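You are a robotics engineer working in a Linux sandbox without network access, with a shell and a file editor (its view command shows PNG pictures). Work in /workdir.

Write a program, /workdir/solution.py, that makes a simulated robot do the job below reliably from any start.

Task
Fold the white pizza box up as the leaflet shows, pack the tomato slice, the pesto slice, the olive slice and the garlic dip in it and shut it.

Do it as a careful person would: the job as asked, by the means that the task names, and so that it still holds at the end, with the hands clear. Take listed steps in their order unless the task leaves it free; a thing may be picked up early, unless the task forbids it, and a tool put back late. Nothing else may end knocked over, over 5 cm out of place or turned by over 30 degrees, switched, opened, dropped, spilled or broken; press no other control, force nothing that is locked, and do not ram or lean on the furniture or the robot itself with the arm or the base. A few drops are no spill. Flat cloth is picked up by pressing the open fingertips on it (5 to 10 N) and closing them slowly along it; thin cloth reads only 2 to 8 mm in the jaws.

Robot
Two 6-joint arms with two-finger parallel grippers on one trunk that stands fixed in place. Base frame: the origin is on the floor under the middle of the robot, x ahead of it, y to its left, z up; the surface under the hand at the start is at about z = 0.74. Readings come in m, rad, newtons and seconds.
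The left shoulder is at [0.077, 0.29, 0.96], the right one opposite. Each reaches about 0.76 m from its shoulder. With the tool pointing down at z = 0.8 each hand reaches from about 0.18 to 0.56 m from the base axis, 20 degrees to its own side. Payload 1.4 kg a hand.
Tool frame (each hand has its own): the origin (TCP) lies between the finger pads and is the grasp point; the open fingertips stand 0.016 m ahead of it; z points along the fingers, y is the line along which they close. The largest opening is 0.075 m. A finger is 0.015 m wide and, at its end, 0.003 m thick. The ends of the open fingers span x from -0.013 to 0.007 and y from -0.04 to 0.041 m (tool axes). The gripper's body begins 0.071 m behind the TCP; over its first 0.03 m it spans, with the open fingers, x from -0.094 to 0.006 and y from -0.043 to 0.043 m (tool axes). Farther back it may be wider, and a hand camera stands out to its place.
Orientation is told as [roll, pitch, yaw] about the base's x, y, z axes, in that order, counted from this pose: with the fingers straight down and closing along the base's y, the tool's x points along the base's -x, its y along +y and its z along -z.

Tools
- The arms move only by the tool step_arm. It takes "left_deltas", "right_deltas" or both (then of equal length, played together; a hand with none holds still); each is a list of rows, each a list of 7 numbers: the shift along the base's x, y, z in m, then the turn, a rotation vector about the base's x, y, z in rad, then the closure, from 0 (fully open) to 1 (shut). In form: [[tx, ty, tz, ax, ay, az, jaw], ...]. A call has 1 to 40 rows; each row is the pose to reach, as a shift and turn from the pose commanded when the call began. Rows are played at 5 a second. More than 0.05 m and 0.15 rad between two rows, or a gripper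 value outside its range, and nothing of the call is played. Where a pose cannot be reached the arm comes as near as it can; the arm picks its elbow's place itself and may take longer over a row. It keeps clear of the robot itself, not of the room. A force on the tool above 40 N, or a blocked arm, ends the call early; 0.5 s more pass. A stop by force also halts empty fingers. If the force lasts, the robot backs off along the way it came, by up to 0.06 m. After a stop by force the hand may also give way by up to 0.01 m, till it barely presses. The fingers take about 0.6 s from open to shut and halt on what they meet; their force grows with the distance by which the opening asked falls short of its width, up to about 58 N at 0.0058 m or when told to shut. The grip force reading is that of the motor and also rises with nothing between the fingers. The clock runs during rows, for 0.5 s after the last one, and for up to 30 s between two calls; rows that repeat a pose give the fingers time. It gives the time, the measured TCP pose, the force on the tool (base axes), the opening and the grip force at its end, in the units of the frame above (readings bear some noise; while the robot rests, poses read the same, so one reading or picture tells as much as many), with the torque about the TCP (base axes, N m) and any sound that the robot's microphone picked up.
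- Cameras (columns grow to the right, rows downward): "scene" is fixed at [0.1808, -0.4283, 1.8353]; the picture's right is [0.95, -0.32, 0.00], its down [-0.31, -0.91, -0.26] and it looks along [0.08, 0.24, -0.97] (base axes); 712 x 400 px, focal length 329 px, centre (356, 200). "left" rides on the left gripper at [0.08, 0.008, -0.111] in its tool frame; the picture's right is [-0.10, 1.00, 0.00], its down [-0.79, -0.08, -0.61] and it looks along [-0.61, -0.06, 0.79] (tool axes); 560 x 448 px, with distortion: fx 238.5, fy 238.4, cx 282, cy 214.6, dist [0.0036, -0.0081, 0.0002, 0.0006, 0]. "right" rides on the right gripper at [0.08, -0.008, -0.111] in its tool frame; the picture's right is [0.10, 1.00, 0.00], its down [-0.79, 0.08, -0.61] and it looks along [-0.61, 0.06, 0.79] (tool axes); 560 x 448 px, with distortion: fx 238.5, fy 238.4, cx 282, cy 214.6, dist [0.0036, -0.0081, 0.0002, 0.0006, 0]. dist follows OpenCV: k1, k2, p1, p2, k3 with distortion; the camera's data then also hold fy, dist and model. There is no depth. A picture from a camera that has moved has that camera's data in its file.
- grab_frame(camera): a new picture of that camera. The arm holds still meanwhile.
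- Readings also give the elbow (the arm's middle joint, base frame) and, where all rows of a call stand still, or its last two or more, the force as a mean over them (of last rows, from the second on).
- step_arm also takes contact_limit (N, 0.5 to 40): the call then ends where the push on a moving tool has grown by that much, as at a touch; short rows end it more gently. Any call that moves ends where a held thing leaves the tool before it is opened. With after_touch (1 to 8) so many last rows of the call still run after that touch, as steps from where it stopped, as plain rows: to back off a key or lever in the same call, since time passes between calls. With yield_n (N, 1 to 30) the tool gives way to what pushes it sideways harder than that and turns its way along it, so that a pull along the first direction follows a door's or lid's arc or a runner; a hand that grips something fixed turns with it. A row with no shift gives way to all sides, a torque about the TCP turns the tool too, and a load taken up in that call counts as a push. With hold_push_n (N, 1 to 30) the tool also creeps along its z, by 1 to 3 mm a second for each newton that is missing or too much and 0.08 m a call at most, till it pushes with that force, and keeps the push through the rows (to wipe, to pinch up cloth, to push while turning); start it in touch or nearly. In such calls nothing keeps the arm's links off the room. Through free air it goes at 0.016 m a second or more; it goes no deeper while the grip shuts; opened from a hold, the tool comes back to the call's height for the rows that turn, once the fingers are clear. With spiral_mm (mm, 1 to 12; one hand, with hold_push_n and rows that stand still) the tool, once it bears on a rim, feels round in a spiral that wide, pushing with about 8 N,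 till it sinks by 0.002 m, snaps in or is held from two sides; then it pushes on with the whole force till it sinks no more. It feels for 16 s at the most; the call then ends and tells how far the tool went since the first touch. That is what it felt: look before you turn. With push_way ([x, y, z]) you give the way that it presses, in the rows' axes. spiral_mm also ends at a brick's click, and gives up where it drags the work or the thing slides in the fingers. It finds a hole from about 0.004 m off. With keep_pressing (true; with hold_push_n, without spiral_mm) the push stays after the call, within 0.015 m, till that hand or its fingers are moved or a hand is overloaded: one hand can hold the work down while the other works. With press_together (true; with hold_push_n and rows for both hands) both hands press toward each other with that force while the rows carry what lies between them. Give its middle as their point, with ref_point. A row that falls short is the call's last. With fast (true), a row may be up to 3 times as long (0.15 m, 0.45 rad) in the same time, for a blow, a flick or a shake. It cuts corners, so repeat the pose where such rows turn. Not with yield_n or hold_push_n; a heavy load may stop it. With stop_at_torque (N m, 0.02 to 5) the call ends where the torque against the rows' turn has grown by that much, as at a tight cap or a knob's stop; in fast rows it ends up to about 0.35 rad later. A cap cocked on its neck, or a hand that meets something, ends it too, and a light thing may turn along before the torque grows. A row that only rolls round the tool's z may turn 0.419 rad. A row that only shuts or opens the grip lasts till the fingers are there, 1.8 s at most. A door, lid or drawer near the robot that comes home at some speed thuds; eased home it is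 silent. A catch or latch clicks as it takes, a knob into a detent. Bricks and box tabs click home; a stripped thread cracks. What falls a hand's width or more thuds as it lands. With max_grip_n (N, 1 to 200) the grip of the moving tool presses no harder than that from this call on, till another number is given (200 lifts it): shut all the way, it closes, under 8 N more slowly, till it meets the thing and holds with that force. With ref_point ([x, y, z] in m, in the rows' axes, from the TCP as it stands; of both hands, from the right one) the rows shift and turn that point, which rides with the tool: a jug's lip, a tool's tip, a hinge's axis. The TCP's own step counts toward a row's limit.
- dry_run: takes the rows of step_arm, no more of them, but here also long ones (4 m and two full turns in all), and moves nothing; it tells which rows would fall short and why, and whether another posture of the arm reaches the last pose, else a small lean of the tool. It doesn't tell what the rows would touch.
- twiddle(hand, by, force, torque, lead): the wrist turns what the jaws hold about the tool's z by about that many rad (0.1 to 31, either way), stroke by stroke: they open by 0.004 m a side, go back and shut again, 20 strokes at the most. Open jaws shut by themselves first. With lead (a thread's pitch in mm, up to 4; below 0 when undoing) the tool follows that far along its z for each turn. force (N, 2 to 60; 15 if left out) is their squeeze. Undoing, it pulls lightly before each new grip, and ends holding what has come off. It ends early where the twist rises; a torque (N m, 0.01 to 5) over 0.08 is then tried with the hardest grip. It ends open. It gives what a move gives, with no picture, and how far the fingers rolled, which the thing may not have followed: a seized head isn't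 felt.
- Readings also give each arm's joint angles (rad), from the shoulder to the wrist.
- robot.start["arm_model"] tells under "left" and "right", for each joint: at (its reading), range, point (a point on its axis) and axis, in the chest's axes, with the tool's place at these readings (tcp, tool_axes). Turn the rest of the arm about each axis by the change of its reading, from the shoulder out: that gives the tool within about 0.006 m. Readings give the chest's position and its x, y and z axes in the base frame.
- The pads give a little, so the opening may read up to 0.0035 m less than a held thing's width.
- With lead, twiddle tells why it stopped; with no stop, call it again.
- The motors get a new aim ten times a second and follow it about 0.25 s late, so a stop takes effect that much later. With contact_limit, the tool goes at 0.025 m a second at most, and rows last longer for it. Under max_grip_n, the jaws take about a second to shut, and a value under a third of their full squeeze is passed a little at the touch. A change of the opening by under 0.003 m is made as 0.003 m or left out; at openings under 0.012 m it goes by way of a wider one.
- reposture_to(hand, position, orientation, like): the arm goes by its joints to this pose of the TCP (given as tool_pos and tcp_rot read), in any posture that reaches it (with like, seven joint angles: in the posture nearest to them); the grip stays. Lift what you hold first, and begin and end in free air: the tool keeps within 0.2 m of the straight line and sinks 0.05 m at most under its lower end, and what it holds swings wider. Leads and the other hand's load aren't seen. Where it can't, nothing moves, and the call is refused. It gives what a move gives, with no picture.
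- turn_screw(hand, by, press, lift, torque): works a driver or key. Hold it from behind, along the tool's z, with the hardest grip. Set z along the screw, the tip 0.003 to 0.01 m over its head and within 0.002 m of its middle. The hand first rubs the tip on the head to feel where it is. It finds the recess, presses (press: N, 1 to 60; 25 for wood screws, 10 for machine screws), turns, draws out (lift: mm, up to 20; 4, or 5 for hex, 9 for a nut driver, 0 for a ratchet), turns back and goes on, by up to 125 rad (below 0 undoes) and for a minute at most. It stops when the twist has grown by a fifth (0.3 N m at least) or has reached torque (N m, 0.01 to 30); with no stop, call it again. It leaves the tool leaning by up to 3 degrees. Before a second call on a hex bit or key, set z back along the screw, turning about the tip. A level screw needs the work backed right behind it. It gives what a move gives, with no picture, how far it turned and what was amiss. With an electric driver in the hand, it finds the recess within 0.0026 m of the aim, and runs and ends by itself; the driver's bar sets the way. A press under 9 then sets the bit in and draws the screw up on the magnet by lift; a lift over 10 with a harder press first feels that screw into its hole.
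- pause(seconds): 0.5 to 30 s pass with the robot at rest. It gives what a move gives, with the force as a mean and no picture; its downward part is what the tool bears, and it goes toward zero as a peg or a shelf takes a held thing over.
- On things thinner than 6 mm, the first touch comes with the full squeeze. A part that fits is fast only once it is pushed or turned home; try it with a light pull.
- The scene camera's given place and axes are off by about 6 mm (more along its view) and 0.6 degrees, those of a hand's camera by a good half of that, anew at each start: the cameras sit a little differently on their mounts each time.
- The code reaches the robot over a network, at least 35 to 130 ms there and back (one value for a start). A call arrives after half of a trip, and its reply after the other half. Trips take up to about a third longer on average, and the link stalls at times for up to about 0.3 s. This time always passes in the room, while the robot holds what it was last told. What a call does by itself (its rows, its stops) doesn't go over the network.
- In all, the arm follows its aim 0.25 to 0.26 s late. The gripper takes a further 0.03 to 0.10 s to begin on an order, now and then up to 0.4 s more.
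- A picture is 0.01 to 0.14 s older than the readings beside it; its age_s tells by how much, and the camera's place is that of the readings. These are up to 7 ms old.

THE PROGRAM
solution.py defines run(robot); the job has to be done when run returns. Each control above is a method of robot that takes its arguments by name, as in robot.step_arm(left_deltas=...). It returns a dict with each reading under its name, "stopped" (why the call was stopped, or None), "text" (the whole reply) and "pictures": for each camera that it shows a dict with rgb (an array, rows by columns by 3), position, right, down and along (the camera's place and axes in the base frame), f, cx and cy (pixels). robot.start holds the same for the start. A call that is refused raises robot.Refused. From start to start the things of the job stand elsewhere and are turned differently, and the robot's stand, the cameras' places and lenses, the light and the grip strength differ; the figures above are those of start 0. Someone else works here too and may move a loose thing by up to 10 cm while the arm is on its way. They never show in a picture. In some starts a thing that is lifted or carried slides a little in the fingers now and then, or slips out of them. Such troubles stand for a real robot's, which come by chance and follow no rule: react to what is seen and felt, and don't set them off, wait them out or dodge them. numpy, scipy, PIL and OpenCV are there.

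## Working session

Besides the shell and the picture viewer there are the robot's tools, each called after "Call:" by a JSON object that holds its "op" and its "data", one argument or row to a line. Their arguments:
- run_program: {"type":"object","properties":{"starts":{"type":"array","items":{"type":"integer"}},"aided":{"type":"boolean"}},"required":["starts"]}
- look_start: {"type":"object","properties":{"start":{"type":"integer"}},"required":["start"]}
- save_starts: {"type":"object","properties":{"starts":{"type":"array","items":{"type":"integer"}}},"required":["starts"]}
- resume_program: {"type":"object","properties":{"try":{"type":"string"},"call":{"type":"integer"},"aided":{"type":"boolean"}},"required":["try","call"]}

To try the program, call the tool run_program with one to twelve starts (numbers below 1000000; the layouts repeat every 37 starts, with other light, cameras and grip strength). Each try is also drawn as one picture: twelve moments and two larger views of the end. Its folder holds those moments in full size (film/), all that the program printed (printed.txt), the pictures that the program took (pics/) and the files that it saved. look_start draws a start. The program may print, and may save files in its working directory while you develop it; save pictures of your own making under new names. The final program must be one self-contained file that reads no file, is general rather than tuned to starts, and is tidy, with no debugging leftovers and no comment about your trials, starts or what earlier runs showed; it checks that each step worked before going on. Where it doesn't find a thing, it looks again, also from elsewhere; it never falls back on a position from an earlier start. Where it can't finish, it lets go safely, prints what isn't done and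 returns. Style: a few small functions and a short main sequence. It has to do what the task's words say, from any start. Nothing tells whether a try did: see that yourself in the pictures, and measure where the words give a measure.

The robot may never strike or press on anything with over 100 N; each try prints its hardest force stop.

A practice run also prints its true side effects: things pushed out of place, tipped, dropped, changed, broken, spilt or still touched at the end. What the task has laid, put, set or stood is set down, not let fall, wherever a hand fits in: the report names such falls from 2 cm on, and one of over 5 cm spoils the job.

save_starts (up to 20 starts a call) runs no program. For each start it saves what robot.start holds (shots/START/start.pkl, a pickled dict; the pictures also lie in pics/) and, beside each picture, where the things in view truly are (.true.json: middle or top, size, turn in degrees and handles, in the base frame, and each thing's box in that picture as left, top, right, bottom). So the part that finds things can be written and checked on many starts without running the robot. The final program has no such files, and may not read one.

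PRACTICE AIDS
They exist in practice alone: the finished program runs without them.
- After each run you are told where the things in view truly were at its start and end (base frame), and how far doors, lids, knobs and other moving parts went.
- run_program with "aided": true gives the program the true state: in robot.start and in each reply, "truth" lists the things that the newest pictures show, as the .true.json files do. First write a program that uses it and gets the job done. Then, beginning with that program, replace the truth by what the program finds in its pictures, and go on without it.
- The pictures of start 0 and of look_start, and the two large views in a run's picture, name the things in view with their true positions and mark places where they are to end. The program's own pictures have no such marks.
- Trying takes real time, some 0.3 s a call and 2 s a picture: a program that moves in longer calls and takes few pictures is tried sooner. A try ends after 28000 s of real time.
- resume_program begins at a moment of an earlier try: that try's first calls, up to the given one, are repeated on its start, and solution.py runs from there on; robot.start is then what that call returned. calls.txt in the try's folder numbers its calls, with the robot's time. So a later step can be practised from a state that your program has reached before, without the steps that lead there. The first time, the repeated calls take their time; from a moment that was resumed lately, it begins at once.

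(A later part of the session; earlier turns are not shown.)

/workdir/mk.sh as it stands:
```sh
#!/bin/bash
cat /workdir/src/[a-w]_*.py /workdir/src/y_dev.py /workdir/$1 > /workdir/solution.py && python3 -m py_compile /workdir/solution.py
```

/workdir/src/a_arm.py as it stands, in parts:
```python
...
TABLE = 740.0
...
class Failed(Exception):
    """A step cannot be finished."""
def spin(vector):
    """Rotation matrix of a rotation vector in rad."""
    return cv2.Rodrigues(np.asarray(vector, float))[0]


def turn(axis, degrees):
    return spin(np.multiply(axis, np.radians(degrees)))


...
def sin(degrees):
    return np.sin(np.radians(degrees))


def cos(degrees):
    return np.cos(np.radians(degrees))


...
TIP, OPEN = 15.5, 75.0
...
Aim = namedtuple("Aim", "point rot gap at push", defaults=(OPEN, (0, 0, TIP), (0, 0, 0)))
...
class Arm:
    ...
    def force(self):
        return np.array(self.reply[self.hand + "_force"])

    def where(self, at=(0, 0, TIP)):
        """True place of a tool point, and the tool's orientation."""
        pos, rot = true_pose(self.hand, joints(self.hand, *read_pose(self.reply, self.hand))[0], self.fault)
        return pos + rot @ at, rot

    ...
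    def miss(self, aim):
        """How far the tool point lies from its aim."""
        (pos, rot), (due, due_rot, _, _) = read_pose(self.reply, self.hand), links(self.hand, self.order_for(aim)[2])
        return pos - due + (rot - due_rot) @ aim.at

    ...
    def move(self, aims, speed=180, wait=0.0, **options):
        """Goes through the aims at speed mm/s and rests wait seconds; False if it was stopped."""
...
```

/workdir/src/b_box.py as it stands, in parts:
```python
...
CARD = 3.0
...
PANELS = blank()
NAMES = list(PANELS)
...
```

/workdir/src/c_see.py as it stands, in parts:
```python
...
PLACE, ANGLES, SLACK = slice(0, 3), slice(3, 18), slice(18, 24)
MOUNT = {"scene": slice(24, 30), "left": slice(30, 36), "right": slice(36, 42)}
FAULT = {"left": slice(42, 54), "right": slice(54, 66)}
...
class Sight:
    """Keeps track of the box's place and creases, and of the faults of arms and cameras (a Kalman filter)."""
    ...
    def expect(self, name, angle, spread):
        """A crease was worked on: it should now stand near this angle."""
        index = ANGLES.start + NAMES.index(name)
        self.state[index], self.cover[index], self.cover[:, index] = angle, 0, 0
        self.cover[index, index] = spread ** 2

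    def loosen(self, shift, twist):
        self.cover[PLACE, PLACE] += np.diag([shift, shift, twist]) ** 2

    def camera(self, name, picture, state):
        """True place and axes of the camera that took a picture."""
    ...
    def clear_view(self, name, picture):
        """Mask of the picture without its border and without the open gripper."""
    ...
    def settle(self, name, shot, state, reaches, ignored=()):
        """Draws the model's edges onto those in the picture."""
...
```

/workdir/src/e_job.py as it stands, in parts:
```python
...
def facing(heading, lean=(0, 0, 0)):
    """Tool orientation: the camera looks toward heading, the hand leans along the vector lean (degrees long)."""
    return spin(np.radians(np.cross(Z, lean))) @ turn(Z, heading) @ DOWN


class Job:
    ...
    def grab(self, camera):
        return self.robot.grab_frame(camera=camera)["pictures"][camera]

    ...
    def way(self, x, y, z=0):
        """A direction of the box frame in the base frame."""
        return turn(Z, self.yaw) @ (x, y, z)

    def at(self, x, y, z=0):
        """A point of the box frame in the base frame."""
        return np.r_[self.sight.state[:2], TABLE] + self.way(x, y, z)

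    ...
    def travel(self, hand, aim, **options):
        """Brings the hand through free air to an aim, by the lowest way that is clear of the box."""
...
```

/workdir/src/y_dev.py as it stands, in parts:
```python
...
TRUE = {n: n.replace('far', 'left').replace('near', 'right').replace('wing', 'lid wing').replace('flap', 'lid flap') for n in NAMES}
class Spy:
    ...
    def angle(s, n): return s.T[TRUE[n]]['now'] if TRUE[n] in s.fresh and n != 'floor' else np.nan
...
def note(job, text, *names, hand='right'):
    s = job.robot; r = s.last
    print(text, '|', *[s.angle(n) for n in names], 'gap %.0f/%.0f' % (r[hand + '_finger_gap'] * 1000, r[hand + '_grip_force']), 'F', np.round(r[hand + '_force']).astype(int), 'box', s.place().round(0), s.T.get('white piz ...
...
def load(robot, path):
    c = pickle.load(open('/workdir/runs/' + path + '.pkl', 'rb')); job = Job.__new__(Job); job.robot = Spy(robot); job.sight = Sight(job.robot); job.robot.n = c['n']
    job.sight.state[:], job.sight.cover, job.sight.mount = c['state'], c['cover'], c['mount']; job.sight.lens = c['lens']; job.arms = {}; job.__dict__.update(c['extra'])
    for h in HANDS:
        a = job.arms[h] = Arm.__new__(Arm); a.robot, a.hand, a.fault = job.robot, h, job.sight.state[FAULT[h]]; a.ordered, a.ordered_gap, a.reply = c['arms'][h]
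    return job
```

```bash
cd /workdir && cat > src/f_fold.py <<'E'


# ---------------------------------------------------------------- creasing a panel that lies on the table

PRESS = 19.0


def pinch_gap(anchor, length, fold, lean):
    """Opening at which the outer finger touches a panel's edge, with the inner fingertip `anchor` inside the crease."""
    return anchor * cos(lean) + length * cos(fold - lean) + 1.5 * sin(fold - lean)


def pinch_aims(job, name, grasp):
    """Gives a function that makes the aims of a pinch across a crease."""
    along, sense, tilt = grasp
    out = job.way(*PANELS[name].out)
    crease = np.cross(Z, out)
    point = job.at(*PANELS[name].hinge, CARD) + crease * along
    upright = turn(out, tilt) @ np.array([sense * crease, sense * out, -Z]).T

    def aim(anchor, lean, gap, height=0.0, press=0.0, squeeze=0.0):
        return Aim(point - out * anchor + Z * height, turn(crease, -lean) @ upright, max(0, gap - squeeze),
                   (-6 * np.sign(upright[2, 0].round(2)), -sense * (gap / 2 + 2), TIP), -press * (Z + out * 0.25 * (squeeze > 0)))
    return aim


def best_pinch(job, name, path):
    """The aims of the pinch that best keeps the poses path(aim) in reach and clear of the box."""
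    def cost(grasp):
        aims = path(pinch_aims(job, name, grasp))
        margin, room = job.arms["right"].margin(aims), job.room(aims[1:], (name, "inner wall"))
        return abs(grasp[2]) / 300 + abs(grasp[0]) / 1000 - min(margin, 0.2) - min(room, 8) / 20 + 10 * (margin < 0.03)

    spots = (-25, 0, 20) if "wing" in name else (-50, -25, 0, 25, 50)
    grasp = min(((along, sense, tilt) for along in spots for sense in (1, -1) for tilt in range(-30, 31, 10)), key=cost)
    aims = path(pinch_aims(job, name, grasp))
    print('   grasp', grasp, round(job.arms["right"].margin(aims), 2), round(job.room(aims[1:], (name, "inner wall")), 1), end=' ')
    return pinch_aims(job, name, grasp)


def nudge(job, name, length, fold, grip):
    """Holds the card down with the inner finger and rolls the panel's edge up with the outer one."""
    arm = job.arms["right"]
    anchor, rise = min(22, 69 - length * cos(fold)), length * sin(fold)
    start, roll = (-3, 29) if fold < 3 else (0, 40)
    aim = best_pinch(job, name, lambda aim: [aim(anchor, 0, OPEN, 80), aim(anchor, start, OPEN, 0, PRESS),
                                             aim(anchor, roll, 55, 0, PRESS)])
    pressed = aim(anchor, start, OPEN, 0, PRESS)
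    job.travel("right", aim(anchor, start, OPEN, 50))
    arm.move([aim(anchor, start, OPEN, 3), pressed], speed=90, wait=0.2)
    level, gap = arm.miss(pressed)[2], pinch_gap(anchor, length, fold, start)
    arm.move([aim(anchor, start, g, level, PRESS) for g in np.arange(OPEN, gap, -6)[1:]]
             + [aim(anchor, start, gap, level, PRESS, 7)] * 3, max_grip_n=grip)
    note(job, f'{name} a={anchor:.0f} due {gap:.0f}', name)
    inside, path = anchor + arm.gap + 2 - gap, []
    for lean in np.arange(start + 4, roll + 0.1, 4):
        top = lean + np.degrees(np.arcsin(min(1, (inside * sin(lean) + rise) / length)))
        path.append(aim(anchor, lean, pinch_gap(inside, length, top, lean) - 2 - lean / 10, level, PRESS, 4))
    held = arm.move(path, wait=3 * (fold >= 3))
    note(job, f'      top {top:.0f}/{path[-1].gap + 4:.0f} miss {arm.miss(path[-1]).round(0)}', name)
    let_go(arm, path[-1].at, 6 * held)
    return 0.7 * top - 14


def let_go(arm, inner, press):
    """Opens the jaws while the inner fingertip stays where it is, and lifts the hand."""
    def fingertip(gap):
        return inner[0], np.sign(inner[1]) * (gap / 2 + 2), TIP

    point, rot = arm.where(fingertip(arm.gap))
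    point = np.r_[point[:2], TABLE + CARD]
    upright = spin(np.cross(rot[:, 2], -Z)) @ rot
    arm.move([Aim(point, rot, gap, fingertip(gap), -press * Z) for gap in np.r_[np.arange(arm.gap + 3, OPEN, 10), OPEN, OPEN]]
             + [Aim(point + Z * height, pose, OPEN, fingertip(OPEN)) for height, pose in ((10, rot), (50, upright))], speed=150)


def overbend(job, name, length, fold, bend, hold=9):
    """Shuts the jaws on a panel that stands partly up, and holds it bent well past upright."""
    arm, wide = job.arms["right"], max(30, length * cos(fold) + 20)

    def clamp(aim, lean, gap=0, out=0):
        held = aim(-1.5, lean, gap, -1.5)
        return held._replace(at=(held.at[0], 0, held.at[2] + 9 + out))

    aim = best_pinch(job, name, lambda aim: [aim(10, 0, wide, 80), aim(10, 0, wide, 2), clamp(aim, bend - 89)])
    job.travel("right", aim(10, 0, wide, 70))
    arm.move([aim(10, 0, wide, 2)], speed=90)
    arm.move([aim(np.clip(gap - wide + 10, 1, 10), 0, gap, 2) for gap in np.arange(wide, 0, -4)]
             + [aim(1, 0, CARD, 2, 0, CARD)] * 3, max_grip_n=35)
    note(job, '  shut', name)
    if arm.gap > 8:
        arm.move([aim(10, 0, wide, 4)] * 2 + [aim(10, 0, wide, 60)], speed=100)
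        return fold
    arm.move([clamp(aim, lean)._replace(point=clamp(aim, lean).point - Z * 5.5 * max(0, 1 - lean / 30))
              for lean in np.linspace(0, bend - 89, 10)], wait=hold)
    note(job, f'      bent miss {arm.miss(clamp(aim, bend - 89)).round(0)}', name)
    back = 0.6 * bend - 90
    arm.move([clamp(aim, lean) for lean in np.linspace(bend - 89, back, 8)] + [clamp(aim, back, 30)] * 3 + [clamp(aim, 0, 30, 60)])
    return 0.6 * bend


def crease(job, name, length, bend):
    grip = 14
    for _ in range(7):
        fold = job.sight.angle(name)
        if fold > 0.6 * bend - 5:
            return
        due = nudge(job, name, length, fold, grip) if fold < 41 else overbend(job, name, length, fold, bend)
        job.sight.expect(name, due, 12)
        job.sight.loosen(10, 3)
        for ear in NAMES:
            if PANELS[ear].parent == name and "ear" in ear and fold >= 41:
                job.sight.expect(ear, -4, 3.5)
        job.look("right", [name])
        grip += 3 * (job.sight.angle(name) < fold + 5)
        note(job, f'   -> {job.sight.angle(name):.0f}', name)
    raise Failed(f"the {name} does not stay up")


def drag(job, goal, hand="right"):
    arm = job.arms[hand]
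    for _ in range(5):
        place = job.sight.state[PLACE].copy()
        far = np.hypot(*(goal - place)[:2])
        if far < 15:
            return
        step = np.r_[(goal - place)[:2], np.clip((goal - place)[2], -far / 10, far / 10)]

        def aim(share, height, press=0, grasp=None):
            x, y, yaw = place + share * step
            pull = np.r_[step[:2] / far * 0.35 * (0 < share), -1]
            return Aim(np.array([x, y, TABLE + CARD + height]) + turn(Z, yaw) @ (-30, -40, 0), facing(yaw), push=press * pull)
        job.travel(hand, aim(0, 40))
        arm.move([aim(0, 3), aim(0, 0, 14)], speed=90, wait=0.2)
        level = arm.miss(aim(0, 0, 14))[2]
        arm.move([aim(s, level, 14) for s in np.linspace(0.01, 1, 6)], speed=60, wait=0.2)
        note(job, f'drag level {level:.1f} miss {arm.miss(aim(1, level, 14))}')
        arm.move([aim(1, 2), aim(1, 20)], speed=60)
        job.sight.state[PLACE] = place + step
        job.sight.loosen(15, 4)
        job.look(hand)
E
cat >> src/y_dev.py <<'E'
def cheat(job):
    """dev: replace looking by the truth"""
    def look(hand, names=(), count=2):
        s = job.robot; job.sight.state[PLACE] = s.place()
        for i, n in enumerate(NAMES):
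            if i and TRUE[n] in s.T: job.sight.expect(n, s.T[TRUE[n]]['now'], 0.5)
    job.look = look
_save = save
def save(job, tag):
    look = job.__dict__.pop('look', None); _save(job, tag)
    if look: job.look = look
E
cat > x2.py <<'E'
def run(robot):
    job=load(robot,'031_start8/ck_drag'); cheat(job)
    for n,l in (('near side',53.5),('far side',53.5),('flap',45),('far wing',45),('near wing',45)):
        try: crease(job,n,l,146)
        except Failed as e: print(e)
E
./mk.sh x2.py
```

```text
(no output)
```

Call:
{"op": "resume_program", "data": {
  "try": "031_start8",
  "call": 73,
  "aided": true
}}

```text
start 8: the program ran to its end; ended at 622 s after 181 calls; force stops 6, the hardest at 45 N; side effects: slice box lid is still touched; picture: runs/033_start8/film.png
truly, at the start (base frame, m): white pizza box middle [0.399, -0.154, 0.741], turned -171.0 degrees; tomato slice middle [0.366, 0.359, 0.749], turned 42.0 degrees; white pizza box inside top [0.399, -0.156, 0.743], turned -171.0 degrees; pesto slice middle [0.314, 0.171, 0.749], turned 22.0 degrees; olive slice middle [0.558, 0.223, 0.749], turned 63.0 degrees; garlic dip middle [0.426, 0.245, 0.751], turned -50.0 degrees; white pizza box right front ear middle [0.263, -0.052, 0.741], turned to -0.0 degrees (shut 90.0, open 0.0); white pizza box front wall middle [0.38, -0.032, 0.741], turned to -0.0 degrees (shut 90.0, open 0.0); white pizza box wall top middle [0.375, -0.003, 0.741], turned to -0.0 degrees (shut 90.0, open 0.0); white pizza box right side middle [0.282, -0.173, 0.741], turned to 0.0 degrees (shut 90.0, open 0.0); white pizza box inner wall middle [0.371, 0.026, 0.741], turned to -0.0 degrees (shut 90.0, open 0.0); white pizza box left front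 ear middle [0.497, -0.015, 0.741], turned to -0.0 degrees (shut 90.0, open 0.0); white pizza box left side middle [0.516, -0.136, 0.741], turned to 0.0 degrees (shut 90.0, open 0.0); white pizza box right back ear middle [0.302, -0.294, 0.741], turned to 0.0 degrees (shut 90.0, open 0.0); white pizza box back wall middle [0.418, -0.276, 0.741], turned to -0.0 degrees (shut 90.0, open 0.0); white pizza box left back ear middle [0.535, -0.257, 0.741], turned to 0.0 degrees (shut 90.0, open 0.0)
truly, at the end (base frame, m): white pizza box middle [0.285, -0.169, 0.742], turned 179.0 degrees; tomato slice middle [0.366, 0.359, 0.749], turned 42.0 degrees; white pizza box inside top [0.285, -0.17, 0.743], turned 179.0 degrees; pesto slice middle [0.314, 0.171, 0.749], turned 22.0 degrees; olive slice middle [0.558, 0.223, 0.749], turned 63.0 degrees; garlic dip middle [0.426, 0.245, 0.751], turned -50.0 degrees; white pizza box right back ear middle [0.166, -0.29, 0.742], turned to 0.2 degrees (shut 90.0, open 0.0); white pizza box right lid wing middle [0.174, -0.412, 0.741], turned to -0.1 degrees (shut 90.0, open 0.0); white pizza box back wall middle [0.284, -0.292, 0.741], turned to 0.0 degrees (shut 90.0, open 0.0); white pizza box lid middle [0.282, -0.41, 0.741], turned to -0.0 degrees (shut 90.0, open 0.0); white pizza box lid flap middle [0.281, -0.507, 0.763], turned to 73.5 degrees (shut 90.0, open 0.0); white pizza box left lid wing middle [0.386, -0.415, 0.754], turned to 37.1 degrees (shut 90.0, open 0.0); white pizza box right side middle [0.167, -0.167, 0.741], turned to -0.0 degrees (shut 90.0, open 0.0); white pizza box left back ear middle [0.401, -0.293, 0.748], turned to -0.2 degrees (shut 90.0, open 0.0); white pizza box left side middle [0.403,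 -0.17, 0.748], turned to 13.4 degrees (shut 90.0, open 0.0); white pizza box right front ear middle [0.169, -0.044, 0.742], turned to 0.5 degrees (shut 90.0, open 0.0)
truly, parts that move: white pizza box right front ear turns from 90 (shut) to 0 (open) degrees: -0 at the start, -0 to 0.5 on the way, 0.5 at the end; white pizza box front wall turns from 90 (shut) to 0 (open) degrees: -0 at the start, -0 to 0.7 on the way, 0.1 at the end; white pizza box wall top turns from 90 (shut) to 0 (open) degrees: -0 at the start, -0.1 to -0 on the way, -0.1 at the end; white pizza box right side turns from 90 (shut) to 0 (open) degrees: 0 at the start, -0.1 to 1.4 on the way, -0 at the end; white pizza box inner wall turns from 90 (shut) to 0 (open) degrees: -0 at the start, -0 to -0 on the way, 0 at the end; white pizza box left front ear turns from 90 (shut) to 0 (open) degrees: -0 at the start, -0 to 0.7 on the way, 0.7 at the end; white pizza box left side turns from 90 (shut) to 0 (open) degrees: 0 at the start, 0 to 27.5 on the way, 13.4 at the end; white pizza box right back ear turns from 90 (shut) to 0 (open) degrees: 0 at the start, 0 to 0.4 on the way, 0.2 at the end
y 0.005 m and 0.105 rad)
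   ! 242  right hand out of reach, approached as far as the arm can: row 1 (row 1: the arm would meet the robot's body; short by 0.006 m and 0.122 rad)
near wing a=22 due 67 | -7.3 gap 74/0 F [12  3 22] box [ 290. -141.   -3.] 19
   ! 243  right hand out of reach, approached as far as the arm can: row 1 (row 1: the arm would meet the robot's body; short by 0.002 m and 0.07 rad)
      top 41/67 miss [11. -5. -7.] | -7.4 gap 60/0 F [ 5  5 14] box [ 290. -141.   -3.] 17
   ! 244 stopped in row 2 (right hand): the arm was blocked (hand on the robot's body); the commanded pose is now the m right hand out of reach, approached as far as the arm can: row 2 (row 2: the arm would meet the robot's body; short by 0.005 m and 0.0 rad)
   -> -8 | -8.0 gap 73/0 F [7 1 4] box [ 289. -141.   -3.] 19
   grasp (-25, 1, 30) 0.18 -29.5    ! 246 stopped in row 4 (right hand): the force on the tool passed its limit at 40 N (the readings are from after the
near wing a=22 due 67 | 0.0 gap 61/0 F [15  2  7] box [ 296. -138.   -1.] 
      top 33/56 miss [ 29.  16. -25.] | -0.1 gap 54/0 F [ 1  8 18] box [ 279. -162.   -2.] 
   ! 249 stopped in row 3 (right hand): the arm was blocked (hand on something outside); the commanded pose is now the  right hand out of reach, approached as far as the arm can: row 3 (row 3: the arm would meet the robot's body; short by 0.007 m and 0.0 rad)
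   -> -0 | -0.1 gap 75/0 F [3 2 5] box [ 282. -167.   -2.] 
   grasp (-25, 1, 30) 0.08 -32.7    ! 250  right hand out of reach, approached as far as the arm can: row 1 (row 1: the arm would meet the robot's body; short by 0.019 m and 0.105 rad)
   ! 251  right hand out of reach, approached as far as the arm can: row 1 (row 1: the arm would meet the robot's body; short by 0.017 m and 0.105 rad)
   ! 252  right hand out of reach, approached as far as the arm can: row 1 (row 1: the arm would meet the robot's body; short by 0.022 m and 0.122 rad)
near wing a=22 due 67 | -0.1 gap 75/0 F [5 1 5] box [ 282. -167.   -2.] 
   ! 253  right hand out of reach, approached as far as the arm can: row 1 (row 1: the arm would meet the robot's body; short by 0.017 m and 0.122 rad)
      top 49/66 miss [32. 38. -4.] | -0.1 gap 63/0 F [1 1 1] box [ 280. -167.   -2.] 
   ! 254  right hand out of reach, approached as far as the arm can: row 2 (row 2: the arm would meet the robot's body; short by 0.006 m and 0.0 rad)
   -> -0 | -0.1 gap 74/0 F [6 0 4] box [ 285. -169.   -1.] 
the near wing does not stay up
```

```bash
cd /workdir; cat $(ls -d runs/* | tail -1)/printed.txt | cut -c1-190
```

```text
   grasp (0, 1, 0) 0.47 12.6 near side a=16 due 69 | 0.2 gap 61/0 F [-7  1 22] box [ 371. -149.    5.] 
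      top 34/57 miss [-7. -0.  1.] | 1.2 gap 54/0 F [-8 -2 16] box [ 372. -149.    5.] 
   -> 1 | 1.2 gap 75/0 F [2 1 0] box [ 372. -149.    5.] 
   grasp (0, 1, 0) 0.49 12.6 near side a=16 due 69 | 0.2 gap 61/0 F [-5 -1 17] box [ 372. -148.    5.] 
      top 35/57 miss [-5.  0. -0.] | 0.3 gap 52/0 F [-8 -1 16] box [ 373. -148.    5.] 
   -> 0 | 0.3 gap 75/0 F [ 2  0 -1] box [ 374. -148.    5.] 
   grasp (0, 1, 0) 0.48 12.6 near side a=16 due 69 | 0.1 gap 61/0 F [-4 -1 26] box [ 374. -148.    5.] 
      top 34/57 miss [-5. -0.  0.] | 0.2 gap 54/0 F [-8 -2 17] box [ 377. -148.    4.] 
   -> 0 | 0.2 gap 75/0 F [ 2  1 -1] box [ 378. -148.    4.] 
   grasp (0, 1, 0) 0.47 12.6 near side a=16 due 69 | 0.2 gap 62/0 F [-8  1 23] box [ 378. -147.    4.] 
      top 35/58 miss [-6. -0.  1.] | 0.2 gap 53/0 F [-8 -2 15] box [ 378. -147.    4.] 
   -> 0 | 0.2 gap 75/0 F [1 2 0] box [ 380. -147.    4.] 
   grasp (0, 1, 0) 0.47 12.6 near side a=16 due 69 | 0.2 gap 62/2 F [-4  2 22] box [ 379. -147.    4.] 
      top 35/58 miss [-5. -0. -0.] | 0.3 gap 53/0 F [-9 -1 16] box [ 381. -147.    4.] 
   -> 0 | 0.3 gap 75/0 F [ 2  0 -2] box [ 384. -147.    3.] 
   grasp (0, 1, 0) 0.46 12.6 near side a=16 due 69 | 0.1 gap 61/0 F [-6  0 15] box [ 382. -146.    4.] 
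      top 34/57 miss [-5.  1. -0.] | 0.1 gap 52/0 F [-8 -2 15] box [ 386. -147.    3.] 
   -> 0 | 0.1 gap 75/0 F [0 1 0] box [ 388. -146.    3.] 
   grasp (0, 1, 0) 0.45 12.6 near side a=16 due 69 | 0.1 gap 64/0 F [-7  1 20] box [ 388. -146.    3.] 
      top 35/59 miss [-6.  0.  0.] | 0.2 gap 54/0 F [-8  0 18] box [ 388. -146.    3.] 
   -> 0 | 0.2 gap 75/0 F [ 0  1 -1] box [ 389. -146.    3.] 
the near side does not stay up
   grasp (0, 1, 0) 0.26 12.6 far side a=16 due 69 | 0.4 gap 72/15 F [ 6  0 20] box [ 389. -146.    3.] 
      top 40/66 miss [ 4. -1. -2.] | 15.5 gap 61/0 F [ 6  1 17] box [ 386. -147.    3.] 
   -> 16 | 15.5 gap 74/0 F [-3  0  0] box [ 381. -148.    3.] 
   grasp (0, 1, 0) 0.26 10.2 far side a=17 due 69 | 0.0 gap 63/2 F [ 3  0 20] box [ 381. -149.    3.] 
      top 65/53 miss [ 0. -2. -0.] | 9.1 gap 47/0 F [ 6  0 18] box [ 378. -149.    3.] 
   -> 9 | 9.2 gap 75/0 F [-2  0  1] box [ 372. -152.    4.] 
   grasp (0, 1, 0) 0.28 10.2 far side a=16 due 69 | 8.9 gap 74/12 F [ 6  0 20] box [ 371. -152.    4.] 
   ! 122 stopped in row 14 (right hand): the held thing left the tool; the commanded pose is now the measured one
      top 66/60 miss [14.  1.  7.] | 27.5 gap 55/0 F [-1  0  2] box [ 359. -153.    4.] 
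   -> 28 | 27.5 gap 75/0 F [-3  0 -1] box [ 359. -153.    4.] 
   grasp (0, 1, 0) 0.27 10.2 far side a=22 due 70 | 0.4 gap 65/0 F [-2 -3 30] box [ 359. -152.    4.] 1
   ! 127 stopped in row 9 (right hand): the force on the tool passed its limit at 43 N (the readings are from after the
      top 83/48 miss [21.  2. 10.] | 12.5 gap 48/0 F [0 0 5] box [ 361. -151.    4.] 
   -> 13 | 12.6 gap 75/0 F [-2  0  0] box [ 357. -153.    4.] 
   grasp (0, 1, 0) 0.27 10.2 far side a=17 due 69 | 2.1 gap 61/0 F [-3 -3 34] box [ 357. -152.    4.] 2
   ! 132 stopped in row 7 (right hand): the force on the tool passed its limit at 44 N (the readings are from after the
      top 60/53 miss [17.  1. 10.] | 12.2 gap 54/0 F [-1 -1  8] box [ 358. -152.    4.] 
   -> 12 | 12.3 gap 75/0 F [-2  0 -1] box [ 355. -153.    4.] 
   grasp (0, 1, 0) 0.27 10.2 far side a=17 due 69 | 3.0 gap 63/0 F [ 0 -4 36] box [ 355. -153.    4.] 3
   ! 137 stopped in row 7 (right hand): the force on the tool passed its limit at 45 N (the readings are from after the
      top 61/54 miss [16. -1.  9.] | 12.1 gap 54/0 F [-1 -2  7] box [ 357. -152.    4.] 
   -> 12 | 12.2 gap 75/0 F [-1  0  0] box [ 352. -153.    5.] 
   grasp (0, 1, 0) 0.28 10.2 far side a=17 due 69 | 2.9 gap 62/0 F [ 0 -3 32] box [ 352. -152.    5.] 3
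   ! 142 stopped in row 8 (right hand): the force on the tool passed its limit at 42 N (the readings are from after the
      top 60/53 miss [16. -0.  8.] | 12.0 gap 52/0 F [ 0 -1  6] box [ 354. -151.    5.] 
   -> 12 | 12.2 gap 74/0 F [-3 -1  0] box [ 350. -153.    5.] 
the far side does not stay up
   grasp (0, -1, 0) 0.51 12.9    ! 145 stopped in row 6 (right hand): the force on the tool passed its limit at 43 N (the readings are from after the
flap a=22 due 67 | 0.3 gap 62/4 F [-3 -4 17] box [ 351. -154.    5.] 
      top 41/56 miss [-15.  -1.  -1.] | 0.1 gap 52/0 F [-2 -6 16] box [ 350. -151.    6.] 
   -> 0 | 0.1 gap 75/0 F [-1  2  0] box [ 350. -151.    6.] 
   grasp (0, -1, 0) 0.5 12.6 flap a=22 due 67 | 0.2 gap 61/0 F [ 1 -4 24] box [ 350. -152.    6.] 
      top 40/55 miss [ 4. -3. -1.] | 0.8 gap 50/0 F [ 1 -5 19] box [ 350. -152.    6.] 
   -> 1 | 0.8 gap 73/0 F [-2  1  1] box [ 350. -152.    6.] 
   grasp (0, -1, 0) 0.5 12.6 flap a=22 due 67 | 0.8 gap 60/1 F [ 2 -3 24] box [ 350. -153.    6.] 
      top 41/55 miss [ 4. -4. -1.] | 1.0 gap 49/0 F [ 0 -4 20] box [ 350. -153.    6.] 
   -> 1 | 1.0 gap 75/0 F [-2  2  1] box [ 350. -153.    6.] 
   grasp (0, -1, 0) 0.5 12.6 flap a=22 due 67 | 1.0 gap 61/7 F [ 1 -2 23] box [ 350. -156.    6.] 
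      top 41/55 miss [ 6. -7. -1.] | 43.3 gap 52/3 F [ 1 -8 17] box [ 350. -156.    6.] 
   -> 17 | 16.8 gap 75/0 F [0 0 0] box [ 350. -156.    6.] 
   grasp (0, -1, 0) 0.5 10.2 flap a=22 due 66 | 16.8 gap 58/0 F [ 1 -3 24] box [ 350. -156.    6.] 
      top 71/46 miss [ 5. -5. -0.] | 63.0 gap 42/5 F [ 1 -7 18] box [ 350. -148.    6.] 
   -> 33 | 32.9 gap 75/0 F [-2  2  0] box [ 350. -148.    6.] 
   grasp (0, -1, 0) 0.51 10.2 flap a=22 due 61 | 32.8 gap 54/0 F [ 2 -4 22] box [ 350. -148.    6.] 
      top 92/36 miss [ 5. -2. -1.] | 101.3 gap 31/0 F [ 2 -5 17] box [ 350. -148.    6.] 
   -> 56 | 55.7 gap 74/0 F [-3  1  0] box [ 350. -148.    6.] 
   grasp (0, -1, 0) 0.51 7.5   shut | 89.8 gap 2/35 F [-1  0  0] box [ 350. -154.    6.] 
      bent miss [ 4. -0.  1.] | 133.5 gap 9/35 F [ 4  1 10] box [ 346. -146.    7.] 
   -> 78 | 78.5 gap 30/0 F [ 0  0 -1] box [ 350. -152.    6.] 
the flap does not stay up
   grasp (0, -1, 0) 0.24 12.7 far wing a=22 due 67 | 1.4 gap 73/15 F [ 6  1 23] box [ 350. -152.    6.] 
      top 49/64 miss [ 5. -1. -0.] | 50.5 gap 62/6 F [ 5  1 17] box [ 348. -152.    6.] 
   -> 23 | 22.7 gap 75/0 F [-3 -1  0] box [ 346. -151.    5.] 
   grasp (0, -1, 0) 0.26 10.2 far wing a=22 due 64 | 24.2 gap 73/14 F [ 7  3 24] box [ 346. -151.    5.] 
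      top 99/44 miss [ 2. -1. -1.] | 107.6 gap 40/0 F [ 4  0 17] box [ 345. -151.    5.] 
   -> 59 | 58.9 gap 75/0 F [-3  0  1] box [ 340. -150.    5.] 
   grasp (20, 1, 0) 0.39 7.6   shut | 89.1 gap 2/35 F [-1 -1  2] box [ 334. -149.    4.] 
      bent miss [ 4. -1.  3.] | 131.3 gap 10/33 F [-2  0 10] box [ 331. -148.    4.] 1
   -> 77 | 77.0 gap 30/0 F [ 0  0 -1] box [ 331. -151.    4.] 
   grasp (20, 1, 0) 0.35 7.5   shut | 89.3 gap 2/35 F [2 0 1] box [ 326. -150.    3.] 
      bent miss [ 4. -2.  4.] | 133.4 gap 9/33 F [-2  1 10] box [ 323. -151.    3.] 1
   -> 79 | 78.8 gap 30/0 F [ 0  0 -2] box [ 323. -153.    3.] 
   grasp (20, 1, 0) 0.31 7.5   shut | 89.2 gap 2/35 F [-1  1  0] box [ 317. -151.    2.] 
      bent miss [ 4. -2.  3.] | 132.0 gap 10/33 F [-2  1 11] box [ 314. -151.    2.] 1
   -> 79 | 78.8 gap 30/0 F [-1  0 -1] box [ 315. -153.    2.] 
   grasp (20, 1, 0) 0.27 7.5    ! 210 stopped in row 8 (right hand): the held thing left the tool; the commanded pose is now the measured one
  shut | 89.2 gap 2/57 F [ 2 -1  2] box [ 310. -151.    1.] 
      bent miss [ 3. -0.  6.] | 131.2 gap 10/32 F [ 1  0 12] box [ 305. -149.    1.] 2
   -> 79 | 78.8 gap 30/0 F [ 0  1 -2] box [ 305. -151.    1.] 
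   grasp (20, 1, 0) 0.2 7.5   shut | 15.9 gap 0/44 F [0 2 2] box [ 294. -138.   -5.] 10
   ! 217  the right forearm leant on something, up to 26 N
   ! 218  the right forearm leant on something, up to 17 N
      bent miss [3. 1. 5.] | 17.5 gap 0/44 F [ 1 -1  5] box [ 292. -138.   -5.] 
   ! 219  the right forearm leant on something, up to 17 N
   -> 36 | 36.4 gap 30/0 F [ 0  1 -2] box [ 297. -141.   -3.] 
the far wing does not stay up
   grasp (-25, 1, 30) 0.2 -25.3    ! 220  right hand out of reach, approached as far as the arm can: row 28 (row 28: the arm would meet the robot's body; short by 0.005 m and 0.07 rad)
   ! 221  right hand out of reach, approached as far as the arm can: row 1 (row 1: the arm would meet the robot's body; short by 0.008 m and 0.105 rad)
   ! 222  right hand out of reach, approached as far as the arm can: row 1 (row 1: the arm would meet the robot's body; short by 0.004 m and 0.087 rad)
near wing a=22 due 67 | 1.4 gap 75/0 F [1 0 0] box [ 297. -141.   -3.] 
   ! 223  right hand out of reach, approached as far as the arm can: row 1 (row 1: the arm would meet the robot's body; short by 0.002 m and 0.087 rad)
      top 51/65 miss [ 9. -2. -6.] | 1.4 gap 64/0 F [-2 -2  0] box [ 297. -141.   -3.] 
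   ! 224  right hand out of reach, approached as far as the arm can: row 2 (row 2: the arm would meet the robot's body; short by 0.018 m and 0.0 rad)
   -> 1 | 1.4 gap 67/0 F [ 0 -1  1] box [ 297. -141.   -3.] 
   grasp (-25, 1, 30) 0.2 -25.3    ! 225  right hand out of reach, approached as far as the arm can: row 1 (row 1: the arm would meet the robot's body; short by 0.009 m and 0.14 rad)
   ! 226  right hand out of reach, approached as far as the arm can: row 1 (row 1: the arm would meet the robot's body; short by 0.006 m and 0.122 rad)
   ! 227  right hand out of reach, approached as far as the arm can: row 1 (row 1: the arm would meet the robot's body; short by 0.004 m and 0.087 rad)
near wing a=22 due 67 | 1.4 gap 74/0 F [1 0 1] box [ 297. -141.   -3.] 
   ! 228  right hand out of reach, approached as far as the arm can: row 1 (row 1: the arm would meet the robot's body; short by 0.002 m and 0.087 rad)
      top 50/65 miss [ 9. -1. -6.] | 1.4 gap 63/0 F [1 1 0] box [ 297. -141.   -3.] 
   ! 229  right hand out of reach, approached as far as the arm can: row 1 (row 1: the arm would meet the robot's body; short by 0.014 m and 0.0 rad)
   -> -4 | -4.3 gap 65/0 F [2 1 9] box [ 296. -141.   -3.] 3
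   grasp (-25, 1, 30) 0.2 -25.3    ! 230  right hand out of reach, approached as far as the arm can: row 1 (row 1: the arm would meet the robot's body; short by 0.009 m and 0.14 rad)
   ! 231  right hand out of reach, approached as far as the arm can: row 1 (row 1: the arm would meet the robot's body; short by 0.006 m and 0.122 rad)
   ! 232  right hand out of reach, approached as far as the arm can: row 1 (row 1: the arm would meet the robot's body; short by 0.003 m and 0.07 rad)
near wing a=22 due 67 | -5.0 gap 75/0 F [5 1 9] box [ 296. -141.   -3.] 3
   ! 233  right hand out of reach, approached as far as the arm can: row 1 (row 1: the arm would meet the robot's body; short by 0.002 m and 0.087 rad)
      top 45/67 miss [ 9. -2. -7.] | -4.5 gap 62/0 F [0 1 7] box [ 297. -141.   -3.] 1
   ! 234  right hand out of reach, approached as far as the arm can: row 1 (row 1: the arm would meet the robot's body; short by 0.01 m and 0.0 rad)
   -> -5 | -4.6 gap 65/0 F [ 2  2 12] box [ 290. -141.   -3.] 18
   grasp (-25, 1, 30) 0.18 -28.5    ! 235  right hand out of reach, approached as far as the arm can: row 1 (row 1: the arm would meet the robot's body; short by 0.011 m and 0.14 rad)
   ! 236  right hand out of reach, approached as far as the arm can: row 1 (row 1: the arm would meet the robot's body; short by 0.005 m and 0.105 rad)
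   ! 237  right hand out of reach, approached as far as the arm can: row 1 (row 1: the arm would meet the robot's body; short by 0.006 m and 0.14 rad)
near wing a=22 due 67 | -4.7 gap 74/0 F [ 8 -1 11] box [ 290. -141.   -3.] 18
   ! 238  right hand out of reach, approached as far as the arm can: row 1 (row 1: the arm would meet the robot's body; short by 0.002 m and 0.07 rad)
      top 44/66 miss [14. -3. -7.] | -4.7 gap 61/0 F [3 2 8] box [ 290. -141.   -3.] 18
   ! 239  right hand out of reach, approached as far as the arm can: row 1 (row 1: the arm would meet the robot's body; short by 0.007 m and 0.0 rad)
   -> -7 | -6.9 gap 64/0 F [ 6  2 17] box [ 290. -141.   -3.] 17
   grasp (-25, 1, 30) 0.18 -28.5    ! 240  right hand out of reach, approached as far as the arm can: row 1 (row 1: the arm would meet the robot's body; short by 0.01 m and 0.14 rad)
   ! 241  right hand out of reach, approached as far as the arm can: row 1 (row 1: the arm would meet the robot's body; short by 0.005 m and 0.105 rad)
   ! 242  right hand out of reach, approached as far as the arm can: row 1 (row 1: the arm would meet the robot's body; short by 0.006 m and 0.122 rad)
near wing a=22 due 67 | -7.3 gap 74/0 F [12  3 22] box [ 290. -141.   -3.] 19
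   ! 243  right hand out of reach, approached as far as the arm can: row 1 (row 1: the arm would meet the robot's body; short by 0.002 m and 0.07 rad)
      top 41/67 miss [11. -5. -7.] | -7.4 gap 60/0 F [ 5  5 14] box [ 290. -141.   -3.] 17
   ! 244 stopped in row 2 (right hand): the arm was blocked (hand on the robot's body); the commanded pose is now the m right hand out of reach, approached as far as the arm can: row 2 (row 
   -> -8 | -8.0 gap 73/0 F [7 1 4] box [ 289. -141.   -3.] 19
   grasp (-25, 1, 30) 0.18 -29.5    ! 246 stopped in row 4 (right hand): the force on the tool passed its limit at 40 N (the readings are from after the
near wing a=22 due 67 | 0.0 gap 61/0 F [15  2  7] box [ 296. -138.   -1.] 
      top 33/56 miss [ 29.  16. -25.] | -0.1 gap 54/0 F [ 1  8 18] box [ 279. -162.   -2.] 
   ! 249 stopped in row 3 (right hand): the arm was blocked (hand on something outside); the commanded pose is now the  right hand out of reach, approached as far as the arm can: row 3 (row 
   -> -0 | -0.1 gap 75/0 F [3 2 5] box [ 282. -167.   -2.] 
   grasp (-25, 1, 30) 0.08 -32.7    ! 250  right hand out of reach, approached as far as the arm can: row 1 (row 1: the arm would meet the robot's body; short by 0.019 m and 0.105 rad)
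   ! 251  right hand out of reach, approached as far as the arm can: row 1 (row 1: the arm would meet the robot's body; short by 0.017 m and 0.105 rad)
   ! 252  right hand out of reach, approached as far as the arm can: row 1 (row 1: the arm would meet the robot's body; short by 0.022 m and 0.122 rad)
near wing a=22 due 67 | -0.1 gap 75/0 F [5 1 5] box [ 282. -167.   -2.] 
   ! 253  right hand out of reach, approached as far as the arm can: row 1 (row 1: the arm would meet the robot's body; short by 0.017 m and 0.122 rad)
      top 49/66 miss [32. 38. -4.] | -0.1 gap 63/0 F [1 1 1] box [ 280. -167.   -2.] 
   ! 254  right hand out of reach, approached as far as the arm can: row 2 (row 2: the arm would meet the robot's body; short by 0.006 m and 0.0 rad)
   -> -0 | -0.1 gap 74/0 F [6 0 4] box [ 285. -169.   -1.] 
the near wing does not stay up
```

```bash
cd /workdir && cat >> src/y_dev.py <<'E'
def seen_tips(job, hand='right'):
    """dev: fingertips in the box frame, by the model and by the camera"""
    import copy
    arm = job.arms[hand]; p = job.grab(hand); S = Sight(None); S.mount = job.sight.mount; S.state[:] = job.sight.state; S.cover = np.eye(66) * 1e-10
    for i in range(15): S.cover[3 + i, 3 + i] = job.sight.cover[3 + i, 3 + i]
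    shot = dict(p, clear=S.clear_view(hand, p), smooth=cv2.GaussianBlur(p["rgb"].astype(np.float32), (0, 0), 0.7))
    S.state[SLACK] = 0; S.cover[SLACK, SLACK] = np.diag([8] * 3 + [0.03] * 3) ** 2
    st, cov, n, m = S.settle(hand, shot, S.state, (30, 20, 12, 8, 5, 3, 2))
    eye, axes = S.camera(hand, p, st); off, fac = S.mount[hand]; e = st[MOUNT[hand]]
    rot = axes @ fac.T @ spin(-e[3:]); pos = eye - rot @ (off + e[:3]); g = arm.gap
    loc = lambda t: turn(Z, -job.yaw) @ (t - job.at(0, 0))
    ats = [np.array((0, s * (g / 2 + 1.5), TIP)) for s in (1, -1)]
    return ' model %s %s seen-model %s %s n %d/%d' % (*[loc(arm.where(a)[0]) for a in ats], *[loc(pos + rot @ a) - loc(arm.where(a)[0]) for a in ats], m.sum(), len(n))
E
cat > x2.py <<'E'
def run(robot):
    job=load(robot,'031_start8/ck_drag'); arm=job.arms['right']; print(job.sight.state[PLACE], job.sight.state[FAULT['right']]*np.r_[[57.3]*9,1,1,1], job.sight.state[MOUNT['right']])
    for n,g in (('near side',(0,1,0)),('far side',(0,1,0)),('far side',(0,-1,0)),('flap',(0,-1,0)),('far wing',(0,-1,0)),('wall top',(0,1,0))):
        aim=pinch_aims(job,n,g)
        job.travel('right',aim(10,0,OPEN,40),wait=0.2); print(n,40,seen_tips(job))
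        arm.move([aim(10,0,OPEN,8)],speed=90,wait=0.2); print(n,8,seen_tips(job))
        arm.move([aim(10,0,OPEN,3),aim(10,0,OPEN,0,PRESS)],speed=90,wait=0.2); print(n,'P',seen_tips(job),arm.force.round())
        arm.move([aim(10,0,OPEN,3),aim(10,0,OPEN,40)],speed=90)
E
./mk.sh x2.py
```

```text
(no output)
```

Call:
{"op": "resume_program", "data": {
  "try": "031_start8",
  "call": 73,
  "aided": true
}}

```text
start 8: the program ran to its end; ended at 250 s after 42 calls; force stops 0; side effects: none; picture: runs/034_start8/film.png
truly, at the start (base frame, m): white pizza box middle [0.399, -0.154, 0.741], turned -171.0 degrees; tomato slice middle [0.366, 0.359, 0.749], turned 42.0 degrees; white pizza box inside top [0.399, -0.156, 0.743], turned -171.0 degrees; pesto slice middle [0.314, 0.171, 0.749], turned 22.0 degrees; olive slice middle [0.558, 0.223, 0.749], turned 63.0 degrees; garlic dip middle [0.426, 0.245, 0.751], turned -50.0 degrees; white pizza box right front ear middle [0.263, -0.052, 0.741], turned to -0.0 degrees (shut 90.0, open 0.0); white pizza box front wall middle [0.38, -0.032, 0.741], turned to -0.0 degrees (shut 90.0, open 0.0); white pizza box wall top middle [0.375, -0.003, 0.741], turned to -0.0 degrees (shut 90.0, open 0.0); white pizza box right side middle [0.282, -0.173, 0.741], turned to 0.0 degrees (shut 90.0, open 0.0); white pizza box inner wall middle [0.371, 0.026, 0.741], turned to -0.0 degrees (shut 90.0, open 0.0); white pizza box left front ear middle [0.497, -0.015, 0.741], turned to -0.0 degrees (shut 90.0, open 0.0); white pizza box left side middle [0.516, -0.136, 0.741], turned to 0.0 degrees (shut 90.0, open 0.0); white pizza box right back ear middle [0.302, -0.294, 0.741], turned to 0.0 degrees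 (shut 90.0, open 0.0); white pizza box back wall middle [0.418, -0.276, 0.741], turned to -0.0 degrees (shut 90.0, open 0.0); white pizza box left back ear middle [0.535, -0.257, 0.741], turned to 0.0 degrees (shut 90.0, open 0.0)
truly, at the end (base frame, m): white pizza box middle [0.371, -0.149, 0.742], turned -175.0 degrees; tomato slice middle [0.366, 0.359, 0.749], turned 42.0 degrees; white pizza box inside top [0.371, -0.151, 0.743], turned -175.0 degrees; pesto slice middle [0.314, 0.171, 0.749], turned 22.0 degrees; olive slice middle [0.558, 0.223, 0.749], turned 63.0 degrees; garlic dip middle [0.426, 0.245, 0.751], turned -50.0 degrees; white pizza box inner wall middle [0.356, 0.033, 0.742], turned to -0.0 degrees (shut 90.0, open 0.0); white pizza box wall top middle [0.359, 0.004, 0.742], turned to 0.6 degrees (shut 90.0, open 0.0); white pizza box front wall middle [0.361, -0.026, 0.742], turned to -0.0 degrees (shut 90.0, open 0.0); white pizza box left front ear middle [0.479, -0.017, 0.742], turned to 0.0 degrees (shut 90.0, open 0.0); white pizza box right front ear middle [0.244, -0.037, 0.742], turned to 0.0 degrees (shut 90.0, open 0.0); white pizza box left side middle [0.489, -0.139, 0.742], turned to 0.2 degrees (shut 90.0, open 0.0); white pizza box right side middle [0.254, -0.159, 0.742], turned to 0.2 degrees (shut 90.0, open 0.0); white pizza box back wall middle [0.382, -0.272, 0.742], turned to -0.0 degrees (shut 90.0, open 0.0); white pizza box left back ear middle [0.499, -0.261, 0.742], turned to 0.2 degrees (shut 90.0, open 0.0); white pizza box right back ear middle [0.264, -0.281, 0.742], turned to 0.1 degrees (shut 90.0, open 0.0)
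truly, parts that move: white pizza box right front ear turns from 90 (shut) to 0 (open) degrees: -0 at the start, -0 to -0 on the way, 0 at the end; white pizza box front wall turns from 90 (shut) to 0 (open) degrees: -0 at the start, -0.1 to -0 on the way, -0 at the end; white pizza box wall top turns from 90 (shut) to 0 (open) degrees: -0 at the start, -0 to 0.6 on the way, 0.6 at the end; white pizza box right side turns from 90 (shut) to 0 (open) degrees: 0 at the start, 0 to 0.2 on the way, 0.2 at the end; white pizza box inner wall turns from 90 (shut) to 0 (open) degrees: -0 at the start, -0 to -0 on the way, -0 at the end; white pizza box left front ear turns from 90 (shut) to 0 (open) degrees: -0 at the start, -0 to -0 on the way, 0 at the end; white pizza box left side turns from 90 (shut) to 0 (open) degrees: 0 at the start, 0 to 0.2 on the way, 0.2 at the end; white pizza box right back ear turns from 90 (shut) to 0 (open) degrees: 0 at the start, 0 to 0.1 on the way, 0.1 at the end
[ 379.3 -145.9    5.2] [ 0.7  0.   0.1 -3.2 -0.9 -0.1 -0.  -0.9  0.3 -1.3  0.2 -1.3] [-0.7 -0.1  0.8 -0.   0.   0. ]
near side 40  model [-160.2   -0.9   43.2] [-82.2  -1.3  43. ] seen-model [-0.2 -0.   2.1] [-0.2 -0.3  2.1] n 121/125
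near side 8  model [-160.4   -0.5   11.7] [-82.4  -0.8  11.5] seen-model [-0.4 -0.7  1.8] [-0.4 -1.   1.7] n 102/107
near side P  model [-167.4    1.     2.6] [-89.7   1.    0.2] seen-model [0.7 0.5 2.6] [0.7 0.2 2.8] n 92/95 [-1.  1. 22.]
far side 40  model [160.9   0.7  43.2] [82.9  0.4 43.1] seen-model [-1.7  1.7  0.5] [-1.7  1.6  0.4] n 133/136
far side 8  model [160.6   0.2  11.7] [82.6 -0.1 11.8] seen-model [-2.1  1.6  1. ] [-2.1  1.6  0.7] n 108/109
far side P  model [160.   -2.4  -0.2] [82.  -2.7 -0.5] seen-model [-0.9  1.8  4.1] [-0.9  1.9  3.6] n 101/102 [ 2.  0. 22.]
far side 40  model [82.2  1.  42.6] [160.2   0.6  42.5] seen-model [-1.  -1.9 -0.3] [-1.  -2.2 -0.4] n 121/126
far side 8  model [82.   1.4 11.4] [160.    1.   11.5] seen-model [-1.1 -2.5  0.6] [-1.1 -2.9  0.8] n 99/103
far side P  model [82.3  3.  -0.3] [160.3   3.2  -0.4] seen-model [-0.1 -3.2  2.7] [-0.1 -3.5  3.5] n 86/96 [-1.  1. 20.]
flap 40  model [  -0.8 -324.1   41.9] [  -0.3 -402.1   41.8] seen-model [-3.8 -0.7 -1.6] [-3.8 -0.7 -2.2] n 102/106
flap 8  model [  -1.  -324.1   11.5] [  -0.6 -402.1   11.7] seen-model [-4.  -0.4 -0.8] [-3.9 -0.4 -1.6] n 94/98
flap P  model [   1.5 -326.     0.4] [   1.8 -404.     1.4] seen-model [-3.7 -0.1  1.1] [-3.7 -0.1  0.4] n 91/95 [-0. -0. 22.]
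far wing 40  model [  78.4 -251.    43.5] [ 156.4 -251.2   43.5] seen-model [-3.6 -0.9 -0.5] [-3.6 -1.2 -0. ] n 130/136
far wing 8  model [  78.2 -251.5   11.6] [ 156.2 -251.7   11.5] seen-model [-3.4 -0.4 -0.4] [-3.4 -0.6 -0.1] n 117/123
far wing P  model [  78.  -247.8   -0.2] [ 156.  -247.8   -0. ] seen-model [-2.7 -2.5  2.4] [-2.7 -3.1  3. ] n 108/115 [ 0.  0. 20.]
wall top 40  model [  0.1 217.7  42.8] [  0.2 139.7  42.5] seen-model [ 0.6 -1.  -1.9] [ 0.3 -1.  -1.2] n 100/102
wall top 8  model [  0.1 217.4  12.4] [  0.2 139.4  12.1] seen-model [ 0.6 -0.7 -1.3] [ 0.1 -0.7 -0.6] n 91/92
wall top P  model [  2.3 218.9   0.4] [  2.2 140.9  -0.2] seen-model [ 0.4 -0.5  0.9] [ 0.2 -0.5  1.6] n 81/87 [-0.  0. 19.]
```

```bash
cd /workdir && head -7 $(ls -d runs/* | tail -1)/printed.txt | cut -c1-190
```

```text
[ 379.3 -145.9    5.2] [ 0.7  0.   0.1 -3.2 -0.9 -0.1 -0.  -0.9  0.3 -1.3  0.2 -1.3] [-0.7 -0.1  0.8 -0.   0.   0. ]
near side 40  model [-160.2   -0.9   43.2] [-82.2  -1.3  43. ] seen-model [-0.2 -0.   2.1] [-0.2 -0.3  2.1] n 121/125
near side 8  model [-160.4   -0.5   11.7] [-82.4  -0.8  11.5] seen-model [-0.4 -0.7  1.8] [-0.4 -1.   1.7] n 102/107
near side P  model [-167.4    1.     2.6] [-89.7   1.    0.2] seen-model [0.7 0.5 2.6] [0.7 0.2 2.8] n 92/95 [-1.  1. 22.]
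far side 40  model [160.9   0.7  43.2] [82.9  0.4 43.1] seen-model [-1.7  1.7  0.5] [-1.7  1.6  0.4] n 133/136
far side 8  model [160.6   0.2  11.7] [82.6 -0.1 11.8] seen-model [-2.1  1.6  1. ] [-2.1  1.6  0.7] n 108/109
far side P  model [160.   -2.4  -0.2] [82.  -2.7 -0.5] seen-model [-0.9  1.8  4.1] [-0.9  1.9  3.6] n 101/102 [ 2.  0. 22.]
```

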